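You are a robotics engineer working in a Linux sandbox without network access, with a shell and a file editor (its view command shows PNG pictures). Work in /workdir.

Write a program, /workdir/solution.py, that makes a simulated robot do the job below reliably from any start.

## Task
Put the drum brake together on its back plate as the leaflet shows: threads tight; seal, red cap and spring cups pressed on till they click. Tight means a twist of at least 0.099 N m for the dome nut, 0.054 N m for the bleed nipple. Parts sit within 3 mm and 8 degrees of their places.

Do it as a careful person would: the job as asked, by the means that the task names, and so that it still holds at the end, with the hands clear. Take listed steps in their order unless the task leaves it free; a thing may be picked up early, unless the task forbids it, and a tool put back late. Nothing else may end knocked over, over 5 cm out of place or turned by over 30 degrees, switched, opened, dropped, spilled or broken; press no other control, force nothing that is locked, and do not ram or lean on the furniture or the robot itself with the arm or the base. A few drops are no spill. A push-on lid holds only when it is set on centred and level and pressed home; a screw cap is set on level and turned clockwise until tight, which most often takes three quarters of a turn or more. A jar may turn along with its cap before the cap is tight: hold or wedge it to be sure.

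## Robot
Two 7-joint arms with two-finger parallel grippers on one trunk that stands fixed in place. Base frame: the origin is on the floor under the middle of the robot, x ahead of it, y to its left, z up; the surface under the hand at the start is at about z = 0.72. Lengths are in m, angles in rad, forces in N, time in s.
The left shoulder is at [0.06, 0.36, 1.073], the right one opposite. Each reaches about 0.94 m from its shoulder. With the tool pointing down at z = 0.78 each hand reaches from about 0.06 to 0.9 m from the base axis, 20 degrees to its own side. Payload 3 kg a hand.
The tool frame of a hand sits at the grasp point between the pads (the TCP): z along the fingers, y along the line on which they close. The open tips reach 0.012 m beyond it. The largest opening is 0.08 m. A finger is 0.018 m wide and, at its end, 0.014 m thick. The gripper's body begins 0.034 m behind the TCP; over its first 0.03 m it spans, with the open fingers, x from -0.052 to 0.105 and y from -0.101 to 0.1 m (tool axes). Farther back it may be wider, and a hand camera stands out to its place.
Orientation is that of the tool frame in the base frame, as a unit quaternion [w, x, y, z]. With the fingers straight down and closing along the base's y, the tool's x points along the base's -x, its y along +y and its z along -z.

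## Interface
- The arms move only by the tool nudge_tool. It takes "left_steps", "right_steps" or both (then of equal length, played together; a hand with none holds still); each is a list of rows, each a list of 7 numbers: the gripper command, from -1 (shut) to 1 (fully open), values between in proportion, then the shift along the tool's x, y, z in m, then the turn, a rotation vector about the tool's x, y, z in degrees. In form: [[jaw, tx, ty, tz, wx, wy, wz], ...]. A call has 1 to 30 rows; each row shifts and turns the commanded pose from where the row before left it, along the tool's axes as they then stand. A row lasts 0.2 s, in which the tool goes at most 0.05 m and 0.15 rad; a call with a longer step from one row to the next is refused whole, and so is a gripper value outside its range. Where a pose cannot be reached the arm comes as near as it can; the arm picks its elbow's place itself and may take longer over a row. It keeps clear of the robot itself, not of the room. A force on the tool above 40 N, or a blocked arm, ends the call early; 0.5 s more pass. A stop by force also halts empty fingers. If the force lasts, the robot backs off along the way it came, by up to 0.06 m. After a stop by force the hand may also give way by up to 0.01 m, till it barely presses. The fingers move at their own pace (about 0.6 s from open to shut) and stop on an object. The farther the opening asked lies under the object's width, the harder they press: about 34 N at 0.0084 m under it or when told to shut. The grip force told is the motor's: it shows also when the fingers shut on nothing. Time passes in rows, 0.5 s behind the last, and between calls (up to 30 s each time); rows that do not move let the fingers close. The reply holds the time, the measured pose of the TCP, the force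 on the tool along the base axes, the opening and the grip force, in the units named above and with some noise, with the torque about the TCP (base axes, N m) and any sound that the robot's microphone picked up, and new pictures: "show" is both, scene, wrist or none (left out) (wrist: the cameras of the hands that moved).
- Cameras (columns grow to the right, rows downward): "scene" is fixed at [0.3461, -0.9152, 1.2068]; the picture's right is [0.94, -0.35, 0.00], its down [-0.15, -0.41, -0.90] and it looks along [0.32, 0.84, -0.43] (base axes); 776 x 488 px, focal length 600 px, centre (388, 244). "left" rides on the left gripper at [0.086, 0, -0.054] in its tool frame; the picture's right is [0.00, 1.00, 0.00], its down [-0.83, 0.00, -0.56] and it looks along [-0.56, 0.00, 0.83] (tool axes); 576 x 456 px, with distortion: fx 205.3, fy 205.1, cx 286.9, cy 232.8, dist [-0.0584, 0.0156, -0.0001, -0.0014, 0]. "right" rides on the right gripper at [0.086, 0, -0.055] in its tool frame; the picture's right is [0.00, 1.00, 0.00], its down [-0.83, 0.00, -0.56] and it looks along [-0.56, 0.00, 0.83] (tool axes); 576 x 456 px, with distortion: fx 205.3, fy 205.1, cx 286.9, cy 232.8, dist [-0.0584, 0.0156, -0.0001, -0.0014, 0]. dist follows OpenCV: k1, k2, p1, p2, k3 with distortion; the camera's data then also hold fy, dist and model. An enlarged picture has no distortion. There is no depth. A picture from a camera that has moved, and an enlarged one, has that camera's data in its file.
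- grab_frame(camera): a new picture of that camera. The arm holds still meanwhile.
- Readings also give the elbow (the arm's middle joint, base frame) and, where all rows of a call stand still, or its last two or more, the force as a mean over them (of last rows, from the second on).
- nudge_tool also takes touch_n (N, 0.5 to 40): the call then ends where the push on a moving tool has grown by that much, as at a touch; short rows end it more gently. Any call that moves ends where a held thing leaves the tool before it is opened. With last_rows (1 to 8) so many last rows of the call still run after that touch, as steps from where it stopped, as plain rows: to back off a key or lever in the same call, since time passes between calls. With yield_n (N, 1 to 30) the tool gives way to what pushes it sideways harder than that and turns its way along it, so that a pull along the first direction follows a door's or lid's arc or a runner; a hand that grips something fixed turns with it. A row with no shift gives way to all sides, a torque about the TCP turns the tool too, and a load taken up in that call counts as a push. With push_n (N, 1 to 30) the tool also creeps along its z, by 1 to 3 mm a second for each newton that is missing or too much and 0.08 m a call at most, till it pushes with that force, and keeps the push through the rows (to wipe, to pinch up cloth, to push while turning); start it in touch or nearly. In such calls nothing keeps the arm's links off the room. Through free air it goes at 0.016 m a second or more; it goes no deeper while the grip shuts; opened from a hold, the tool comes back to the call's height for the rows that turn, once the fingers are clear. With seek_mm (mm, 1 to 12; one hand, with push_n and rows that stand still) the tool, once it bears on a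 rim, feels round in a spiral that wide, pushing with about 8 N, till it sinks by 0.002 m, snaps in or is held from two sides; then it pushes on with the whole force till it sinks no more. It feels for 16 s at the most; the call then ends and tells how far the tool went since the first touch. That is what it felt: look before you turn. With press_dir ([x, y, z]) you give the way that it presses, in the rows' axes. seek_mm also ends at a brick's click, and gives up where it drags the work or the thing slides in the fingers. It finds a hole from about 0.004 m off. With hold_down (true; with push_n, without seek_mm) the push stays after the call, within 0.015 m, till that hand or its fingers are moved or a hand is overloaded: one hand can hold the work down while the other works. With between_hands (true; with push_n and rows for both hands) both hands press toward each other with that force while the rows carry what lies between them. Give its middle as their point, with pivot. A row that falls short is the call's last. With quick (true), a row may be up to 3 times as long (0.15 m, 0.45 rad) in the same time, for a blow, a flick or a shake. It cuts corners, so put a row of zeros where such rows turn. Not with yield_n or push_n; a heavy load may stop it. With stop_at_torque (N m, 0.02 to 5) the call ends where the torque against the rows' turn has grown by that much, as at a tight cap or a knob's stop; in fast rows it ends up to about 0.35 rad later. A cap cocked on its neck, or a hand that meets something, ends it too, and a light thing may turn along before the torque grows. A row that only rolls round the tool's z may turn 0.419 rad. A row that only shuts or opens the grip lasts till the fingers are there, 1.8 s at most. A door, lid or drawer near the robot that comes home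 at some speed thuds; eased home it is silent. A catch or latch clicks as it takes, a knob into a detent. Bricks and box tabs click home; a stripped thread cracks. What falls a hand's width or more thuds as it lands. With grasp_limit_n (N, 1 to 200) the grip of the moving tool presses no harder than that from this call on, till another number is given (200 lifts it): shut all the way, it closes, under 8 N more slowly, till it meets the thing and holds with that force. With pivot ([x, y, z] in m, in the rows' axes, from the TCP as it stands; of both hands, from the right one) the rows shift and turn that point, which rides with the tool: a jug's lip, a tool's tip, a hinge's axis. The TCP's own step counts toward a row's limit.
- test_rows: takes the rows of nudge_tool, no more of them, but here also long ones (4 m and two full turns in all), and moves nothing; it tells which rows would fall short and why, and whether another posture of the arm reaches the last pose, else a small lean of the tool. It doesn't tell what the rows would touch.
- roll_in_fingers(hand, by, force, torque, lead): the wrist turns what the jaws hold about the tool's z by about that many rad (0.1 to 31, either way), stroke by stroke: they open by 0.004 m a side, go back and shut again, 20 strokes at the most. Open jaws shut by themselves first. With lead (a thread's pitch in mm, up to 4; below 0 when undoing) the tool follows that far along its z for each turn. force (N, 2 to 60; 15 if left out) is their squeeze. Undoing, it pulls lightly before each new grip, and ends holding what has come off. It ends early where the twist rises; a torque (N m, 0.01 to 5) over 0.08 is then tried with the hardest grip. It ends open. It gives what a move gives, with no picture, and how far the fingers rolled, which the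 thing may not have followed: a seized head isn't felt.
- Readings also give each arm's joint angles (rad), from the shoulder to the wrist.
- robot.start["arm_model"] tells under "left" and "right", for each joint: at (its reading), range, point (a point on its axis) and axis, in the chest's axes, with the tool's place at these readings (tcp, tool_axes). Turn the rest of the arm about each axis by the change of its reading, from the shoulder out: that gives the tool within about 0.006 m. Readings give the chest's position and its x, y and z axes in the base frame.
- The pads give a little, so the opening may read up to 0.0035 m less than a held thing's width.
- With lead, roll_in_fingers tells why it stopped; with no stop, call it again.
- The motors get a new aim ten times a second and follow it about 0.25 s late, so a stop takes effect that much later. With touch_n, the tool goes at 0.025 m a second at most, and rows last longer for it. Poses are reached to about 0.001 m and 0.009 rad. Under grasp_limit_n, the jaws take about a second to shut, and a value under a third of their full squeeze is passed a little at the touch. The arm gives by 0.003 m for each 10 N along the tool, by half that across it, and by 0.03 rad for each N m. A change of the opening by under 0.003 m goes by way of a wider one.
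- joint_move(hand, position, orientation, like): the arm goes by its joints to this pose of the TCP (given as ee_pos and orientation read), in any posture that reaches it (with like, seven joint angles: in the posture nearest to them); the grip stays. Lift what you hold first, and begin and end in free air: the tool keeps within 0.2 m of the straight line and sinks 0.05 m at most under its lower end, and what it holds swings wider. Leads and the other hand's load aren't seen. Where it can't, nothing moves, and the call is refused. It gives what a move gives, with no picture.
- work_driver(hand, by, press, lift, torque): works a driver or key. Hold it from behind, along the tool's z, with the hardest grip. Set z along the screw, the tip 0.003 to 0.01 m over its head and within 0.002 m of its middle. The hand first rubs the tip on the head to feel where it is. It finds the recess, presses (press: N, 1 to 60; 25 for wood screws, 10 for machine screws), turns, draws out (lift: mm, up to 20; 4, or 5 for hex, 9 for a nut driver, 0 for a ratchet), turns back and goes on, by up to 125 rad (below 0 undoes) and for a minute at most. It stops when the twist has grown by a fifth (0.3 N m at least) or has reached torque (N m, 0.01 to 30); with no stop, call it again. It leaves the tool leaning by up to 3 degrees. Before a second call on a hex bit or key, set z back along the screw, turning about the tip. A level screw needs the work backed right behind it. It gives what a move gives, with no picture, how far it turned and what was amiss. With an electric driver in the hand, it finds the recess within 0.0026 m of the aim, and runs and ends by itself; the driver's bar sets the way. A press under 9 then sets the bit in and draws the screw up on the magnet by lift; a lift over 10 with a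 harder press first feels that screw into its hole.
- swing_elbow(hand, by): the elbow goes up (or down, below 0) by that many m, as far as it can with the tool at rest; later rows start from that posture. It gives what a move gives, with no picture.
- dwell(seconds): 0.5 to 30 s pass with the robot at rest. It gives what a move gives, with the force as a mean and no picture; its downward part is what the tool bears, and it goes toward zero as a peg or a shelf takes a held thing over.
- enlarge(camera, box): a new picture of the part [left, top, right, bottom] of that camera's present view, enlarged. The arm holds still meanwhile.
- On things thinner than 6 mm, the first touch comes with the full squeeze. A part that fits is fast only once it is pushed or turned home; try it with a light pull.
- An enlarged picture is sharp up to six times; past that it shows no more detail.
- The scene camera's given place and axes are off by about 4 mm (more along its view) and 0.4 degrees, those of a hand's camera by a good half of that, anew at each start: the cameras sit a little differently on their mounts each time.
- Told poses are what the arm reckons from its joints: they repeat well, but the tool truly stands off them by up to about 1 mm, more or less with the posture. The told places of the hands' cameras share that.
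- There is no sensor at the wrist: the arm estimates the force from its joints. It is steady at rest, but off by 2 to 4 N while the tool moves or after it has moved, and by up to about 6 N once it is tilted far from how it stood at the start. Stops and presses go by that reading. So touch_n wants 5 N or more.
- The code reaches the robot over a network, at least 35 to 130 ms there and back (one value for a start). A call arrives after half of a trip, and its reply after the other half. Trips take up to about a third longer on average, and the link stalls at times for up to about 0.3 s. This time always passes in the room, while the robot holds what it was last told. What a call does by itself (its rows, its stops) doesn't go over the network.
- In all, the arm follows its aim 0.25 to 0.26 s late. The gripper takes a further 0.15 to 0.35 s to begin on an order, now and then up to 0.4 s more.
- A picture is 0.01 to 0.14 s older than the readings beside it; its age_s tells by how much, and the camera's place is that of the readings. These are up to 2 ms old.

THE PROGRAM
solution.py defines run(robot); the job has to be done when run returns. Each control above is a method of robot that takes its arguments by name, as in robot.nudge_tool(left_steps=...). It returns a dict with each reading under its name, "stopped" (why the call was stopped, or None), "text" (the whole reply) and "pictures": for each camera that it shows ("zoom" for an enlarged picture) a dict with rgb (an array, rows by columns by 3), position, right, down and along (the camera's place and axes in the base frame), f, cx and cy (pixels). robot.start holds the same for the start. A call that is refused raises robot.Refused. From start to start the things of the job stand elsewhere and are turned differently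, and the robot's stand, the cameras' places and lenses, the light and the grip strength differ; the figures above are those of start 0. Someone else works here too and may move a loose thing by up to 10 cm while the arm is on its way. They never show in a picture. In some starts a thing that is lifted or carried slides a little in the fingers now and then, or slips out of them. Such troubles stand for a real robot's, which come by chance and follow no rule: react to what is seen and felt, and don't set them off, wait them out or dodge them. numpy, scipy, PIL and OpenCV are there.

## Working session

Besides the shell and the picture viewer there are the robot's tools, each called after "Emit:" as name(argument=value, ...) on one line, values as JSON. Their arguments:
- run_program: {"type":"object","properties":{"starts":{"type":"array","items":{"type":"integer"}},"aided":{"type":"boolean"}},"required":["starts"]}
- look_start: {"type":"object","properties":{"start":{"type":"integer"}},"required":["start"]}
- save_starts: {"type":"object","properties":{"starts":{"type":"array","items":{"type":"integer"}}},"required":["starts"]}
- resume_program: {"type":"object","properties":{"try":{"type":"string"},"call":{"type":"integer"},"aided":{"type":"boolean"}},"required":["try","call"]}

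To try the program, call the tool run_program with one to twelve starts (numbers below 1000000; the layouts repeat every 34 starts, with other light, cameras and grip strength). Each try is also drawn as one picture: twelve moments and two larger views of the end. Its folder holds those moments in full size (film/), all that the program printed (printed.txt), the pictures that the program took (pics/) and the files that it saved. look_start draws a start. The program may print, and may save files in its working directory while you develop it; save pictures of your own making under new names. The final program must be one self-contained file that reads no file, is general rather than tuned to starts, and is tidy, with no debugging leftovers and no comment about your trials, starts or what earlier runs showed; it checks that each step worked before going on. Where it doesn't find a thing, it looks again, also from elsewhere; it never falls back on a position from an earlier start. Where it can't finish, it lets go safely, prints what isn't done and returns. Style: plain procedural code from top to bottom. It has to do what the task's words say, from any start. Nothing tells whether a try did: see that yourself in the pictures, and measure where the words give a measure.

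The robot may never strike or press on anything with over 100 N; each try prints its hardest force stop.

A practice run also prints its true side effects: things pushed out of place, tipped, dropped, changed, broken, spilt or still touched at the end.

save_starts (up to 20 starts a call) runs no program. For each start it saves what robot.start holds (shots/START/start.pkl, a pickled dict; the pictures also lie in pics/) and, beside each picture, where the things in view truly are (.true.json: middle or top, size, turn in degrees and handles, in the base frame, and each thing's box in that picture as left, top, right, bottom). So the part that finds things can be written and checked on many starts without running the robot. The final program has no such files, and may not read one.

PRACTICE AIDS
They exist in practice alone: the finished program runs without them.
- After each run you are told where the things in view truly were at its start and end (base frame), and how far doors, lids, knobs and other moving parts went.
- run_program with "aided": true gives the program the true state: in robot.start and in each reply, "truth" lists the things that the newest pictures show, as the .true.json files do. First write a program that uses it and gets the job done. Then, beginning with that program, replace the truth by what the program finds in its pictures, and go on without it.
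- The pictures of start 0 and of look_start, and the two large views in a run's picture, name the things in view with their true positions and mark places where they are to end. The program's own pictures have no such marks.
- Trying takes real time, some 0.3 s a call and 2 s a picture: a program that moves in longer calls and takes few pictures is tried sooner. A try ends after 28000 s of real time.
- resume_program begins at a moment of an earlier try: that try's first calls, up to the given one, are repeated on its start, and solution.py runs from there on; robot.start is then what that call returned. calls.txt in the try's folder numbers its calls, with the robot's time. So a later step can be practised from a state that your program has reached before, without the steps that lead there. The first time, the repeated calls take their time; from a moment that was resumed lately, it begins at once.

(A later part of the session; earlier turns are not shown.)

```bash
cd /workdir; ls; ls dev dev/src; wc dev/src/*
```

```text
dev
pics
runs
shots
solution.py
start0
dev:
D.pkl
F.pkl
__pycache__
dl.py
dv.py
kin.py
m.png
m2.png
m3.png
md.py
mont.py
mounts.pkl
scenes0.png
scenes12.png
scenes16.png
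scenes4.png
scenes8.png
src
t1.py
t10.py
t11.py
t2.py
t3.py
t4.py
t5.py
t6.py
t7.py
t8.py
t9.py
tr.py

dev/src:
a_geo.py
b_models.py
c_see.py
d_arm.py
  162   699  6271 dev/src/a_geo.py
  124   989  7162 dev/src/b_models.py
  141   972  7425 dev/src/c_see.py
  181  1113  8246 dev/src/d_arm.py
  608  3773 29104 total
```

```bash
cd /workdir; cat dev/src/a_geo.py dev/src/b_models.py
```

```text
from types import SimpleNamespace

import cv2
import numpy as np
from scipy.spatial.transform import Rotation

# ---------------------------------------------------------------- poses

UP = np.array([0.0, 0.0, 1.0])


def shift(x=0.0, y=0.0, z=0.0):
    pose = np.eye(4)
    pose[:3, 3] = x, y, z
    return pose


def turn(x=0.0, y=0.0, z=0.0):
    """The pose that turns by a rotation vector in degrees."""
    pose = np.eye(4)
    pose[:3, :3] = cv2.Rodrigues(np.radians([x, y, z]))[0]
    return pose


def inverse(pose):
    return np.linalg.inv(pose)


def carry(pose, points):
    return np.asarray(points) @ pose[:3, :3].T + pose[:3, 3]


def turn_of(pose):
    return np.degrees(Rotation.from_matrix(pose[:3, :3]).as_rotvec())


def nudged(pose, step):
    """The pose shifted by step[:3] and turned about its own origin by step[3:], in base axes."""
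    moved = turn(*step[3:]) @ pose
    moved[:3, 3] = pose[:3, 3] + step[:3]
    return moved


def step_between(pose, goal):
    return np.r_[goal[:3, 3] - pose[:3, 3], turn_of(goal @ inverse(pose))]


def unit(vectors):
    return vectors / (np.linalg.norm(vectors, axis=-1, keepdims=True) + 1e-12)


def length(vector):
    return float(np.linalg.norm(vector))


def bearing(vector):
    return np.degrees(np.arctan2(vector[1], vector[0]))


def angle_between(a, b):
    return np.degrees(np.arccos(np.clip(unit(a) @ unit(b), -1, 1)))


# ---------------------------------------------------------------- solids

GRAIN = 0.1


def arc(radius, start, end, count, centre=(0, 0)):
    angles = np.radians(np.linspace(start, end, count))
    return np.c_[np.cos(angles), np.sin(angles)] * radius + centre


def circle(radius, centre=(0, 0), sides=24):
    return arc(radius, 0, 360, sides + 1, centre)[:-1]


def section(loops):
    """A raster of the area inside the first loop and outside the others."""
    corner = np.min(loops[0], 0) - 0.5
    columns, rows = np.ceil((np.max(loops[0], 0) + 0.5 - corner) / GRAIN).astype(int)
    raster = np.zeros((rows, columns), np.uint8)
    cv2.fillPoly(raster, [np.round((loop - corner) / GRAIN).astype(np.int32) for loop in loops], 1)
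    return cv2.erode(raster, np.ones((3, 3), np.uint8)) > 0, corner


def turned(profile, at=np.eye(4), sides=24):
    """A solid of revolution; the profile lists (radius, height) from the underside round to the top."""
    profile = np.array(profile, float)
    outline = circle(1, sides=sides)
    skin = np.array([np.c_[outline * radius, np.full(sides, height)] for radius, height in profile])
    raster, corner = section([np.r_[[[-0.4, profile[0, 1]]], profile, [[-0.4, profile[-1, 1]]]]])
    return dict(round=True, skins=[skin], raster=raster, corner=corner, at=at)


def slab(outline, low, high, holes=(), at=np.eye(4)):
    """An outline with holes, drawn up from one height to another."""
    loops = [np.array(loop, float) for loop in (outline, *holes)]
    skins = []
    for index, loop in enumerate(loops):
        if (cv2.contourArea(loop.astype(np.float32), True) > 0) != (index == 0):
            loop = loop[::-1]
        skins.append(np.array([np.c_[loop, np.full(len(loop), height)] for height in (low, high)]))
    raster, corner = section(loops)
    return dict(round=False, skins=skins, raster=raster, corner=corner, at=at)


def block(x0, x1, y0, y1, z0, z1, holes=(), at=np.eye(4)):
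    return slab([(x0, y0), (x1, y0), (x1, y1), (x0, y1)], z0, z1, holes, at)


def shape(solids, pitch):
    """A body made of solids, with points every `pitch` along the borders between its facets."""
    borders = []
    for solid in solids:
        corners = np.concatenate([skin.reshape(-1, 3) for skin in solid["skins"]])
        solid["bounds"] = corners.min(0), corners.max(0)
        for skin in solid["skins"]:
            beside = np.roll(skin, -1, 1)
            facets = unit(np.cross(beside[1:] - skin[:-1], skin[1:] - beside[:-1]))
            lid = np.broadcast_to(UP, facets[:1].shape)
            rings = skin, beside, np.r_[-lid, facets], np.r_[facets, lid]
            ribs = skin[:-1], skin[1:], np.roll(facets, 1, 1), facets
            for lines in rings, ribs:
                start, end, one, other = (part.reshape(-1, 3) for part in lines)
                spans = np.linalg.norm(end - start, axis=1)
                if lines is rings:
                    reach = np.r_[0, np.cumsum(spans)]
                    marks = np.arange(pitch / 2, reach[-1], pitch)
                    line = np.searchsorted(reach, marks) - 1
                    share = (marks - reach[line]) / spans[line]
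                else:
                    counts = np.round(spans / pitch).astype(int)
                    line = np.repeat(np.arange(len(spans)), counts)
                    share = (np.arange(len(line)) - (np.cumsum(counts) - counts)[line] + 0.5) / counts[line]
                axes = solid["at"][:3, :3].T
                points = carry(solid["at"], start[line] + (end - start)[line] * share[:, None])
                borders.append([points, unit(end - start)[line] @ axes, one[line] @ axes, other[line] @ axes])
    points, along, one, other = (np.concatenate(column) for column in zip(*borders))
    body = dict(solids=solids)
    lifted = points + 0.25 * unit(one + other)
    bare = ~inside(body, lifted)
    body.update(points=points[bare], lifted=lifted[bare], along=along[bare], one=one[bare], other=other[bare])
    body["sharp"] = np.sum(one * other, 1)[bare] < 0.87
    body["radius"] = np.linalg.norm(points, axis=1).max()
    return body


def inside(body, points):
    within = np.zeros(len(points), bool)
    for solid in body["solids"]:
        local = (points - solid["at"][:3, 3]) @ solid["at"][:3, :3]
        low, high = solid["bounds"]
        near = np.flatnonzero((local[:, 2] > low[2] + GRAIN) & (local[:, 2] < high[2] - GRAIN)
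                              & (local[:, 0] > low[0]) & (local[:, 0] < high[0])
                              & (local[:, 1] > low[1]) & (local[:, 1] < high[1]))
        x, y, z = local[near].T
        flat = np.c_[np.hypot(x, y), z] if solid["round"] else np.c_[x, y]
        column, row = np.round((flat - solid["corner"]) / GRAIN).astype(int).T
        within[near] |= solid["raster"][row, np.minimum(column, solid["raster"].shape[1] - 1)]
    return within

# ---------------------------------------------------------------- the parts

TABLE = 720.0
DOWN = turn(y=180)
TIP = 12.0
STUDS = [(-21, -63), (21, -63)]
PINS = [(-66, 0), (66, 0)]
BOARD_TOP, PLATE_FLOOR, PLATE_RADIUS = 9.0, 21.0, 98.0

PLATE = shape([
    turned([(97.9, 17.2), (97.9, 26.8), (94, 26.8), (94, 17.2)], sides=36),
    slab(circle(96, sides=36), 17.2, PLATE_FLOOR, [circle(3.5, (x, 64)) for x in (-12, 12)]),
    turned([(30, 21), (30, 30.1), (29.1, 31), (22.9, 31), (22, 30.1), (22, 25.6), (12, 25.6), (12, 21)], sides=32),
    *[turned([(2.4, 21), (2.4, 57.3), (1.7, 58)], shift(*pin), 16) for pin in PINS],
    *[turned([(7.9, 21), (7.9, 33.6), (4.8, 33.6), (4.8, 40), (4, 41), (4, 47), (3.2, 47.8)], shift(*stud))
      for stud in STUDS]], 1.0)

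SPRING_BOARD = shape([
    block(-124, 124, -89, 89, 0, BOARD_TOP), block(57, 101, 49, 71, 9, 19), block(-11, 1, 53.5, 65.5, 9, 19),
    block(59, 107, -2, 6, 9, 19),
    *[turned([(3.3, 9), (3.3, 14)], shift(x, y), 12) for x in (-93, -31) for y in (0, -59)],
    *[turned([(4.5, 9), (4.5, 15)], shift(x, -59), 12) for x in (31, 93)]], 2.0)

SHOE_BOARD = shape([block(-139, 139, -94.5, 94.5, 0, BOARD_TOP),
                    *[block(99, 117, y - 9, y + 9, 9, 23, [circle(3.4, (108, y))]) for y in (-52, 52)]], 2.0)

SEAL = shape([turned([(20.9, -6), (21.7, -5.2), (21.7, 5.2), (20.9, 6), (18.7, 6), (17.9, 5.2), (17.9, 0.6),
                      (12.9, 0.5), (12.9, -5.3), (13.2, -6)], sides=32)], 0.8)

BARREL_END = [(12.9, 21.7), (11.9, 21.7), (11.9, 26), (7.9, 31), (5, 31), (5, 34)]
CYLINDER = shape([
    turned([(r, -z) for r, z in BARREL_END[::-1]] + BARREL_END, shift(z=3) @ turn(y=90)),
    turned([(8, 3), (8, 21.2), (7.2, 22), (4.1, 22), (3.3, 21.2), (3.3, 8)]),
    block(-19.6, 19.6, -10.8, 10.8, -13.7, -2),
    *[turned([(2, -22), (2.8, -21.2), (2.8, -13.7)], shift(x), 16) for x in (-12, 12)]], 0.7)

NIPPLE = shape([turned([(2.4, -11.5), (3, -10.9), (3, -5.8)]), slab(circle(6.95, sides=6), -5.8, 1.6),
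                turned([(5.8, 1), (5.8, 2.5), (3.5, 2.5), (3.5, 10.5), (2.5, 11.5)])], 0.35)

CAP = shape([turned([(6.05, -7), (6.4, -6.65), (6.4, 5), (4.1, 7)])], 0.35)

NUT = shape([slab(circle(8.15, sides=6), -8.5, 0.8),
             turned([(6.8, 0.4), (6.8, 1.9), (6.27, 1.9), (5.55, 4.8), (3.2, 7), (0.2, 8.5)])], 0.35)

SPRING = shape([turned([*arc(0.92, -90, 0, 5, (5.64, -6)), *arc(0.92, 0, 180, 9, (5.64, 6)),
                        *arc(0.92, 180, 270, 5, (5.64, -6))])], 0.35)

CUP = shape([turned([(8.65, -4), (9, -3.65), (9, 3.65), (8.65, 4), (7.9, 4), (7.55, 3.65), (7.55, -1.8),
                     (3.3, -1.8), (2.7, -2.4), (2.7, -4)])], 0.4)

LINK = shape([slab([*arc(9.85, -90, 0, 6, (22.85, -1.05)), *arc(9.85, 0, 90, 6, (22.85, 1.05)),
                    *arc(5.2, 90, 180, 6, (-27.45, 5.7)), *arc(5.2, 180, 270, 6, (-27.45, -5.7))],
                   -1.9, 1.9, [circle(5.68, (x, 0)) for x in (-21, 21)])], 0.6)

SHOE_HUB = shift(-46, 3)
SHOE = shape([
    slab([(41.5, -67.5), (23.9, -76.3), (12.3, -73.9), (7.5, -63.1), (12.3, -54.2), (35, -38.8), (49.8, -16.1),
          (50.7, 13), (36.1, 38.2), (36.2, 70.4), *arc(80, 54.8, -48.1, 14)],
         -2, 2, [circle(5.75, STUDS[1]), circle(3.43, PINS[1]), circle(3.43, (52.1, 34.1))], SHOE_HUB),
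    slab([*arc(79.43, -48.1, 54.8, 20), *arc(81.05, 54.8, -48.1, 20)], -14.75, 14.75, at=SHOE_HUB),
    slab([*arc(81.05, -46, 52.7, 20), *arc(84.97, 52.7, -46, 20)], -14.6, 14.6, at=SHOE_HUB)], 1.0)

STRUT = shape([turned([(5, -43.7), (5, 43.7)], turn(y=90)), turned([(9.8, -2.05), (9.8, 2.05)], turn(y=90)),
               *[block(41.3, 60, -5.8, 5.8, -4.8, -1.7, at=turn(z=end)) for end in (0, 180)],
               *[turned([(2.2, -13), (2.9, -12.3), (2.9, -4.8)], shift(x), 16) for x in (-52.1, 52.1)]], 0.7)


def finger_solids(at):
    """One finger, with the face of its pad at y = 0."""
    side = [(8.8, -5.5), *arc(4.4, 0, 90, 5, (4.4, 7.5)), *arc(4.4, 90, 180, 5, (-4.4, 7.5)), (-8.8, -5.5)]
    shank = [(7.62, 0), (15.47, 0), (25.43, -17), (17.7, -17)]
    return [slab(side, -9.37, 0, at=at @ turn(x=90)), slab(side, -14.26, -9.37, at=at @ turn(x=90)),
            *[slab(shank, low, high, at=at @ shift(8.8 * s, 0, -5.7) @ turn(y=-4.5 * s) @ turn(z=90) @ turn(x=90))
              for s, low, high in ((1, -12, 0), (-1, 0, 12))]]


FINGER = shape(finger_solids(np.eye(4)), 0.8)
OPEN_FINGERS = shape([solid for side in (0, 180) for solid in finger_solids(turn(z=side) @ shift(y=39.85))], 0.4)

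# The hand behind the fingertips, with some room around it: x, y and z ranges in the tool frame.
HAND_BOXES = np.array([(-26, 26, -106, 106, -62, -30), (-36, 36, -108, 108, -110, -62),
                       (-56, -30, -30, 30, -105, -56), (78, 98, -18, 18, -70, -43), (70, 112, -18, 18, -95, -56),
                       (-65, 85, -65, 65, -260, -95)], float).reshape(-1, 3, 2)


def pinch(x=0.0, y=0.0, z=0.0, yaw=0.0):
    """A place to grip from above; the jaws close along y once it is turned by the yaw."""
    return shift(x, y, z) @ turn(z=yaw) @ DOWN


def spins(count):
    return [turn(z=angle) for angle in np.arange(count) * 360 / count]


def kind(name, body, twins, grips, seats, entry, finish):
    """What is known about a kind of part.

    twins: turns that leave it the same. grips: (pinch, width, depths of the tips past it, cost).
    seats: its places in the plate's frame. entry: how far above the seat it meets its mate.
    """
    return SimpleNamespace(name=name, body=body, twins=twins, grips=grips, seats=seats, entry=entry, finish=finish)


RIM_GRIPS = [(SHOE_HUB @ turn(z=angle) @ turn(x=side) @ pinch(82.2, 0, 9, yaw), 5.6, [5.5], abs(angle + 10) / 25)
             for angle in (-14, -24, 14) for side in (0, 180) for yaw in (90, 270)]

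STEPS = [
    kind("hub seal", SEAL, spins(24), [(pinch(z=3.5), 43.4, [3], 0)], [shift(z=31.6)], 5.4, "click"),
    kind("wheel cylinder", CYLINDER, spins(2), [(pinch(z=3), 26, [7], 0), (pinch(z=3, yaw=90), 68, [6], 3)],
         [shift(0, 64, 34.7)], 8.3, "rest"),
    kind("bleed nipple", NIPPLE, spins(6), [(pinch(z=-1.5), 12, [3.5], 0), (pinch(z=-1.5, yaw=30), 14, [3.5], 3)],
         [shift(0, 64, 62.5)], 5.7, "screw"),
    kind("dust cap", CAP, spins(24), [(pinch(), 12.8, [5, 3.5], 0)], [shift(0, 64, 72)], 9, "click"),
    kind("brake shoe", SHOE, spins(1), RIM_GRIPS,
         [shift(z=35.8) @ turn(y=side) @ inverse(SHOE_HUB) for side in (0, 180)], 24.2, "rest"),
    kind("anchor link", LINK, [np.eye(4), turn(x=180)], [(pinch(yaw=yaw), 22, [4, 1.2], 0) for yaw in (0, 180)],
         [shift(0, -63, 39.8)], 10, "rest"),
    kind("dome nut", NUT, spins(6), [(pinch(z=-3.5), 14, [3.5], 0), (pinch(z=-3.5, yaw=30), 16.3, [3.5], 3)],
         [shift(*stud, 50.3) for stud in STUDS], 6, "screw"),
    kind("adjuster strut", STRUT, spins(2), [(pinch(yaw=90), 4, [-5.5], 0)], [shift(0, 34.1, 42.6)], 8.2, "rest"),
    kind("steady spring", SPRING, [spin @ turn(y=end) for spin in spins(24) for end in (0, 180)],
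         [(pinch(z=1), 13, [4], 0)], [shift(*pin, 44.8) for pin in PINS], 20.2, "rest"),
    kind("spring cup", CUP, spins(24), [(pinch(), 18, [3], 0)], [shift(*pin, 56) for pin in PINS], 6, "click")]
```

```bash
cd /workdir; cat dev/src/c_see.py dev/src/d_arm.py
```

```text
# ---------------------------------------------------------------- fitting shapes to pictures

SIGHT = np.cumsum(np.minimum(0.3 * 1.15 ** np.arange(56), 2.0))


def project(view, points):
    """Pixels and depths of points in the base frame."""
    local = (points - view["pose"][:3, 3]) @ view["pose"][:3, :3]
    depth = np.maximum(local[..., 2], 1.0)
    return local[..., :2] / depth[..., None] * view["f"] + view["centre"], depth


def in_picture(view, pixels, border=3):
    rows, columns = view["image"].shape[:2]
    return np.all((pixels > border) & (pixels < (columns - border - 1, rows - border - 1)), -1)


def hidden(body, pose, points, eye):
    """Which points the body hides from the eye."""
    points, eye = carry(inverse(pose), points), carry(inverse(pose), eye)
    rays = unit(eye - points)
    ahead = -np.sum(points * rays, 1)
    half_chord = np.sqrt(np.maximum(body["radius"] ** 2 - np.sum(points ** 2, 1) + ahead ** 2, 0))
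    near = np.flatnonzero((half_chord > 0) & (ahead + half_chord > 0))
    reach = np.maximum(ahead - half_chord, 0)[near, None] + SIGHT[SIGHT < 2 * body["radius"]]
    probes = points[near, None] + rays[near, None] * reach[..., None]
    covered = np.zeros(len(points), bool)
    covered[near] = inside(body, probes.reshape(-1, 3)).reshape(reach.shape).any(1)
    return covered


def edges_in_view(body, pose, view, screens=(), most=500):
    """Indices of the body's edge points that the picture shows, and which of them lie on a contour."""
    eye = view["pose"][:3, 3]
    rays = carry(inverse(pose), eye) - body["points"]
    one, other = np.sum(rays * body["one"], 1) > 0, np.sum(rays * body["other"], 1) > 0
    seen = np.flatnonzero((one != other) | (body["sharp"] & one))
    seen = seen[in_picture(view, project(view, carry(pose, body["points"][seen]))[0])]
    seen = seen[np.linspace(0, len(seen) - 1, min(len(seen), most)).astype(int)]
    for screen, place in [(body, pose), *screens]:
        seen = seen[~hidden(screen, place, carry(pose, body["lifted"][seen]), eye)]
    return seen, (one != other)[seen]


def edge_pixels(body, pose, view, seen):
    """Where edge points fall in the picture, the normals there, and how a step of the pose moves them."""
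    points = carry(pose, body["points"][seen])
    pixels, depth = project(view, points)
    along = unit(project(view, points + 0.1 * body["along"][seen] @ pose[:3, :3].T)[0] - pixels)
    normals = np.c_[-along[:, 1], along[:, 0]]
    slant = np.sum(normals * (pixels - view["centre"]), 1)
    by_shift = np.c_[normals * view["f"], -slant] / depth[:, None] @ view["pose"][:3, :3].T
    return pixels, normals, np.c_[by_shift, np.radians(np.cross(points - pose[:3, 3], by_shift))]


def edge_peaks(view, pixels, normals, span):
    """Offsets and strengths of the picture's edges along each normal."""
    offsets = np.arange(-span - 2, span + 3, dtype=float)
    lines = pixels[:, None] + normals[:, None] * offsets[:, None]
    colour = 0
    for aside in -2, 0, 2:
        where = (lines + aside * normals[:, None, ::-1] * (1, -1)).astype(np.float32)
        colour = colour + cv2.remap(view["image"], where, None, cv2.INTER_LINEAR, borderMode=cv2.BORDER_REPLICATE)
    slope = np.linalg.norm(colour[:, 2:] - colour[:, :-2], axis=2) / 6
    before, here, after = slope[:, :-2], slope[:, 1:-1], slope[:, 2:]
    fine = np.clip(0.5 * (after - before) / np.maximum(2 * here - before - after, 1e-6), -0.5, 0.5)
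    strength = here ** 2 / (here ** 2 + FAINT ** 2) * ((here >= before) & (here > after))
    return offsets[2:-2] + fine, strength


FAINT = 0.3


def fit(body, pose, views, give, search=2.0, screens=(), belief=None):
    """Moves the pose till the body's edges lie on those of the pictures.

    `give` is how far the pose may stray from `belief` (a shift and a turn in base axes, or their
    covariance), `search` how far from its edges to look. Returns the pose and the share of edges met.
    """
    belief = pose if belief is None else belief
    stiffness = np.linalg.inv(np.diag(np.square(give)) if np.ndim(give) == 1 else give)
    met = 0.0
    for widths in ([search, search * 0.7, search * 0.5, search * 0.35], [search * 0.3, search * 0.2, 0.15], [0.1] * 3):
        rows = []
        for view in views:
            seen, contour = edges_in_view(body, pose, view, [*screens, *view["screens"]])
            if len(seen) > 5:
                pixels, normals, effect = edge_pixels(body, pose, view, seen)
                scale = view["f"] / project(view, pose[:3, 3])[1]
                offsets, strength = edge_peaks(view, pixels, normals, int(min(2.5 * widths[0] * scale + 3, 50)))
                rows.append((effect, offsets, strength, np.where(contour, 1.0, 0.5), scale))
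        if not rows:
            return pose, 0.0
        step, pull = np.zeros(6), step_between(pose, belief)
        for width in np.repeat(widths, 2):
            matrix, vector, shares = stiffness.copy(), stiffness @ pull, []
            for effect, offsets, strength, worth, scale in rows:
                blur = max(width * scale, 0.8)
                votes = strength * np.exp(-0.5 * ((offsets - (effect @ step)[:, None]) / blur) ** 2)
                total = votes.sum(1) + 1e-9
                weight = worth * total / (total + 0.15) / (0.7 * blur) ** 2 * min(1, 60 / len(worth))
                matrix += effect.T @ (effect * weight[:, None])
                vector += effect.T @ (weight * np.sum(votes * offsets, 1) / total)
                shares.append((votes.max(1) @ worth, worth.sum()))
            step = np.linalg.solve(matrix, vector)
            met = np.divide(*np.sum(shares, 0))
        pose = nudged(pose, step)
    return pose, met


def developed(rgb):
    """The picture as smooth floats, with the shadows opened up."""
    return cv2.GaussianBlur(np.sqrt(rgb.astype(np.float32) + 6), (0, 0), 0.7)


def edge_field(image, blur):
    """Edges as vectors of twice their angle, so that both signs of contrast count alike."""
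    across, down = (cv2.Sobel(image, cv2.CV_32F, *order, scale=1 / 8) for order in ((1, 0), (0, 1)))
    xx, yy, xy = (np.einsum("ijk,ijk->ij", a, b) for a, b in ((across, across), (down, down), (across, down)))
    return cv2.GaussianBlur(np.dstack([xx - yy, 2 * xy]) / (xx + yy + FAINT ** 2)[..., None], (0, 0), blur)


def doubled(normals):
    return np.stack([normals[..., 0] ** 2 - normals[..., 1] ** 2, 2 * normals[..., 0] * normals[..., 1]], -1)


def likeliest(body, poses, views, blur, count, screens=()):
    """The few poses, out of many that look alike, whose edges agree best with the pictures."""
    poses = np.array(poses)
    middle = poses[len(poses) // 2]
    scores = np.zeros(len(poses))
    for view in views:
        seen, _ = edges_in_view(body, middle, view, [*screens, *view["screens"]], 120)
        field = edge_field(view["image"], max(blur * view["f"] / project(view, middle[:3, 3])[1], 0.8))
        points = body["points"][seen] @ poses[:, :3, :3].transpose(0, 2, 1) + poses[:, None, :3, 3]
        pixels = project(view, points)[0]
        along = unit(project(view, points + body["along"][seen] @ poses[:, :3, :3].transpose(0, 2, 1))[0] - pixels)
        column, row = np.clip(np.round(pixels), 0, np.array(field.shape[1::-1]) - 1).astype(int).transpose(2, 0, 1)
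        scores -= np.sum(np.sum(field[row, column] * doubled(along), 2) * in_picture(view, pixels), 1)
    return list(poses[np.argsort(-scores)[:count]])

# ---------------------------------------------------------------- arms and cameras

HANDS = ("left", "right")
SIDE = {"left": 1, "right": -1}
STRETCH = 719.0
CAMERA = shift(85.6, 0, -54.8) @ turn(y=-34.21) @ turn(z=90)


class Setback(Exception):
    """A step did not go as meant."""


def order(job, control, **arguments):
    reply = getattr(job.robot, control)(**arguments)
    job.now.update(reply)
    return reply


def tool(job, hand):
    pose = shift(*np.multiply(job.now[hand + "_ee_pos"], 1000))
    pose[:3, :3] = Rotation.from_quat(np.roll(job.now[hand + "_orientation"], -1)).as_matrix()
    return pose


def opening(job, hand):
    return 1000 * job.now[hand + "_grip_width"]


def from_shoulder(hand, pose):
    return pose[:3, 3] - (60, 360 * SIDE[hand], 1073)


def slack(hand, pose):
    """How much farther the arm could stretch at this pose of the tool."""
    flange = from_shoulder(hand, pose) - 207 * pose[:3, 2]
    axial = flange @ pose[:3, 2]
    return STRETCH - np.hypot(length(flange - axial * pose[:3, 2]) - 88, axial)


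def attitude(hand, pose):
    """Splits the tool's orientation into a heading, within the wrist's range, and a lean in its own axes."""
    up = pose[2, :3]
    lean = unit(np.array([up[1], -up[0], 0])) * -np.degrees(np.arccos(np.clip(-up[2], -1, 1)))
    heading = bearing(-(pose @ turn(*-lean))[:3, 0])
    middle = bearing(from_shoulder(hand, pose)) - 45 * SIDE[hand]
    twist = (heading - middle + 180) % 360 - 180
    return middle + twist, lean, twist


def posed(position, heading, lean=(0, 0, 0)):
    return shift(*position) @ turn(z=heading) @ DOWN @ turn(*lean)


def follow(job, hand, path, **options):
    """Plays the tool through the poses, a row each, till they end or a call is stopped."""
    steps = [inverse(a) @ b for a, b in zip([tool(job, hand), *path], path)]
    rows = [[job.jaw[hand], *map(float, step[:3, 3] / 1000), *map(float, turn_of(step))] for step in steps]
    for first in range(0, len(rows), 30):
        reply = order(job, "nudge_tool", **{hand + "_steps": rows[first:first + 30]}, **options)
        if reply["stopped"] or length(tool(job, hand)[:3, 3] - path[min(first + 30, len(path)) - 1][:3, 3]) > 15:
            break
    return reply


def line(start, goal, pace):
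    step = step_between(start, goal)
    count = int(max(length(step[:3]) / pace, length(step[3:]) / 7)) + 1
    return [nudged(start, step * k / count) for k in range(1, count + 1)]


def glide(job, hand, goal, pace=12, **options):
    return follow(job, hand, line(tool(job, hand), goal, pace), **options)


def arrived(job, hand, goal, within=3):
    step = step_between(tool(job, hand), goal)
    return length(step[:3]) < within and length(step[3:]) < within


def hand_corners(width):
    tips = [(x, y, z) for x, z in ((4.4, 12), (7.5, 10.6), (8.8, 7.5)) for y in (width / 2, width / 2 + 14.3)]
    tips = np.concatenate([np.multiply(tips, (x, y, 1)) for x in (-1, 1) for y in (-1, 1)])
    boxes = [(x, y, z) for xs, ys, zs in HAND_BOXES for x in xs for y in ys for z in zs]
    return np.r_[tips, boxes]


def raised(job, hand, pose, height):
    """The pose, lifted if need be till the hand and what it holds are at that height."""
    points = hand_corners(opening(job, hand))
    if job.held and job.held.hand == hand:
        points = np.r_[points, carry(job.held.place, job.held.thing.body["points"])]
    return shift(z=max(0, height - carry(pose, points)[:, 2].min())) @ pose


def travel(job, hand, goal):
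    """Takes the tool up over everything on the table, across, and down to the goal."""
    for other in HANDS:
        if other != hand and not arrived(job, other, parking(other), 30) and goal is not None and job.busy == other:
            job.busy = None
            travel(job, other, parking(other))
    job.busy = hand
    height = 25 + max([TABLE + 60] + [points[:, 2].max() for points in clouds(job)])
    for attempt in range(3):
        here = tool(job, hand)
        start, end = raised(job, hand, here, height), raised(job, hand, goal, height)
        (heading, lean, _), (new_heading, new_lean, _) = attitude(hand, start), attitude(hand, end)
        swing = abs(new_heading - heading) + length(new_lean - lean)
        count = int(1.25 * max(length(end[:3, 3] - start[:3, 3]) / 40, swing / 8)) + 2
        speeds = np.minimum(np.minimum(np.arange(count), np.arange(count)[::-1]) + 1, 1 + count / 6)
        across = [posed(start[:3, 3] + (end - start)[:3, 3] * share, heading + (new_heading - heading) * share,
                        lean + (new_lean - lean) * share) for share in np.cumsum(speeds) / speeds.sum()]
        across = [raised(job, hand, pose, height) for pose in across]
        across = [pose for a, b in zip([start, *across], across) for pose in line(a, b, 45)]
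        reply = follow(job, hand, line(here, start, 20) + across + line(end, goal, 20))
        if reply["stopped"]:
            raise Setback(f"the {hand} arm was stopped on its way: {reply['stopped']}")
        if arrived(job, hand, goal):
            return
        if attempt == 1:
            glide(job, hand, raised(job, hand, tool(job, hand), height + 80))
            end = shift(z=80) @ end
            order(job, "joint_move", hand=hand, position=[float(v) for v in end[:3, 3] / 1000],
                  orientation=[float(v) for v in np.roll(Rotation.from_matrix(end[:3, :3]).as_quat(), 1)])
    raise Setback(f"the {hand} arm does not get there")


def parking(hand):
    return posed((380, 500 * SIDE[hand], 1000), 0)


def home_in(job, hand, goal, within=0.2):
    """Brings the tool exactly to the goal; the last bit is always downward, so that the joints settle alike."""
    for _ in range(6):
        error = step_between(tool(job, hand), goal)
        if length(error[:2]) < within and abs(error[2]) < 0.4 and length(error[3:]) < 2 * within:
            return
        above = shift(z=2) @ goal
        if follow(job, hand, line(tool(job, hand), above, 8) + line(above, goal, 1.1))["stopped"]:
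            raise Setback(f"the {hand} hand was stopped: {job.now['stopped']}")


def set_jaws(job, hand, width):
    job.jaw[hand] = float(np.clip(width / 40 - 1, -1, 1))
    return order(job, "nudge_tool", **{hand + "_steps": [[job.jaw[hand], 0, 0, 0, 0, 0, 0]]})


def look(job, hand, point, size):
    """An enlarged picture, about `size` high, round a point in the base frame."""
    lens = job.robot.start["pictures"][hand]
    rows, columns = lens["rgb"].shape[:2]
    local = carry(inverse(tool(job, hand) @ job.camera[hand]), point)
    depth = max(local[2], 20)
    corners = (local[:2] + np.array([[-1.0], [1.0]]) * size / 2 * np.array([columns / rows, 1])) / depth
    corners /= 1 + 0.035 * np.sum(np.square(corners.mean(0)))
    low, high = corners * lens["f"] + (lens["cx"], lens["cy"])
    half = np.clip((high - low) / 2, (columns / 12, rows / 12), (columns / 2, rows / 2))
    middle = np.clip((low + high) / 2, half, (columns, rows) - half)
    box = [int(v) for v in (*(middle - half), *(middle + half))]
    picture = order(job, "enlarge", camera=hand, box=box)["pictures"]["zoom"]
    here = tool(job, hand)
    fingers = [(FINGER, here @ turn(z=side) @ shift(y=opening(job, hand) / 2)) for side in (0, 180)]
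    return dict(rgb=picture["rgb"], image=developed(picture["rgb"]), pose=here @ job.camera[hand], f=picture["f"],
                centre=np.array([picture["cx"], picture["cy"]]) - 0.5, screens=fingers)


def calibrate(job, hand):
    """Finds how the camera really sits on its mount, from where it sees the open fingers."""
    here = tool(job, hand)
    views = [look(job, hand, carry(here, (0, y, 0)), 42) for y in (47, -47)]
    for view in views:
        view.update(pose=job.camera[hand], screens=[])
    give = [5, 5, 5, 0.2, 0.2, 0.2]
    tries = [shift(0.53 * up - 0.85 * far, y, 0.85 * up + 0.53 * far)
             for far in range(-12, 13, 2) for y in np.arange(-5, 5.1, 0.7) for up in np.arange(-5, 5.1, 0.7)]
    fits = [fit(OPEN_FINGERS, pose, views, give, 1.0, belief=np.eye(4))
            for pose in likeliest(OPEN_FINGERS, tries, views, 0.5, 5)]
    pose, met = max(fits, key=lambda found: found[1])
    if met > 0.4:
        job.camera[hand] = inverse(pose) @ job.camera[hand]
    return met > 0.4
```

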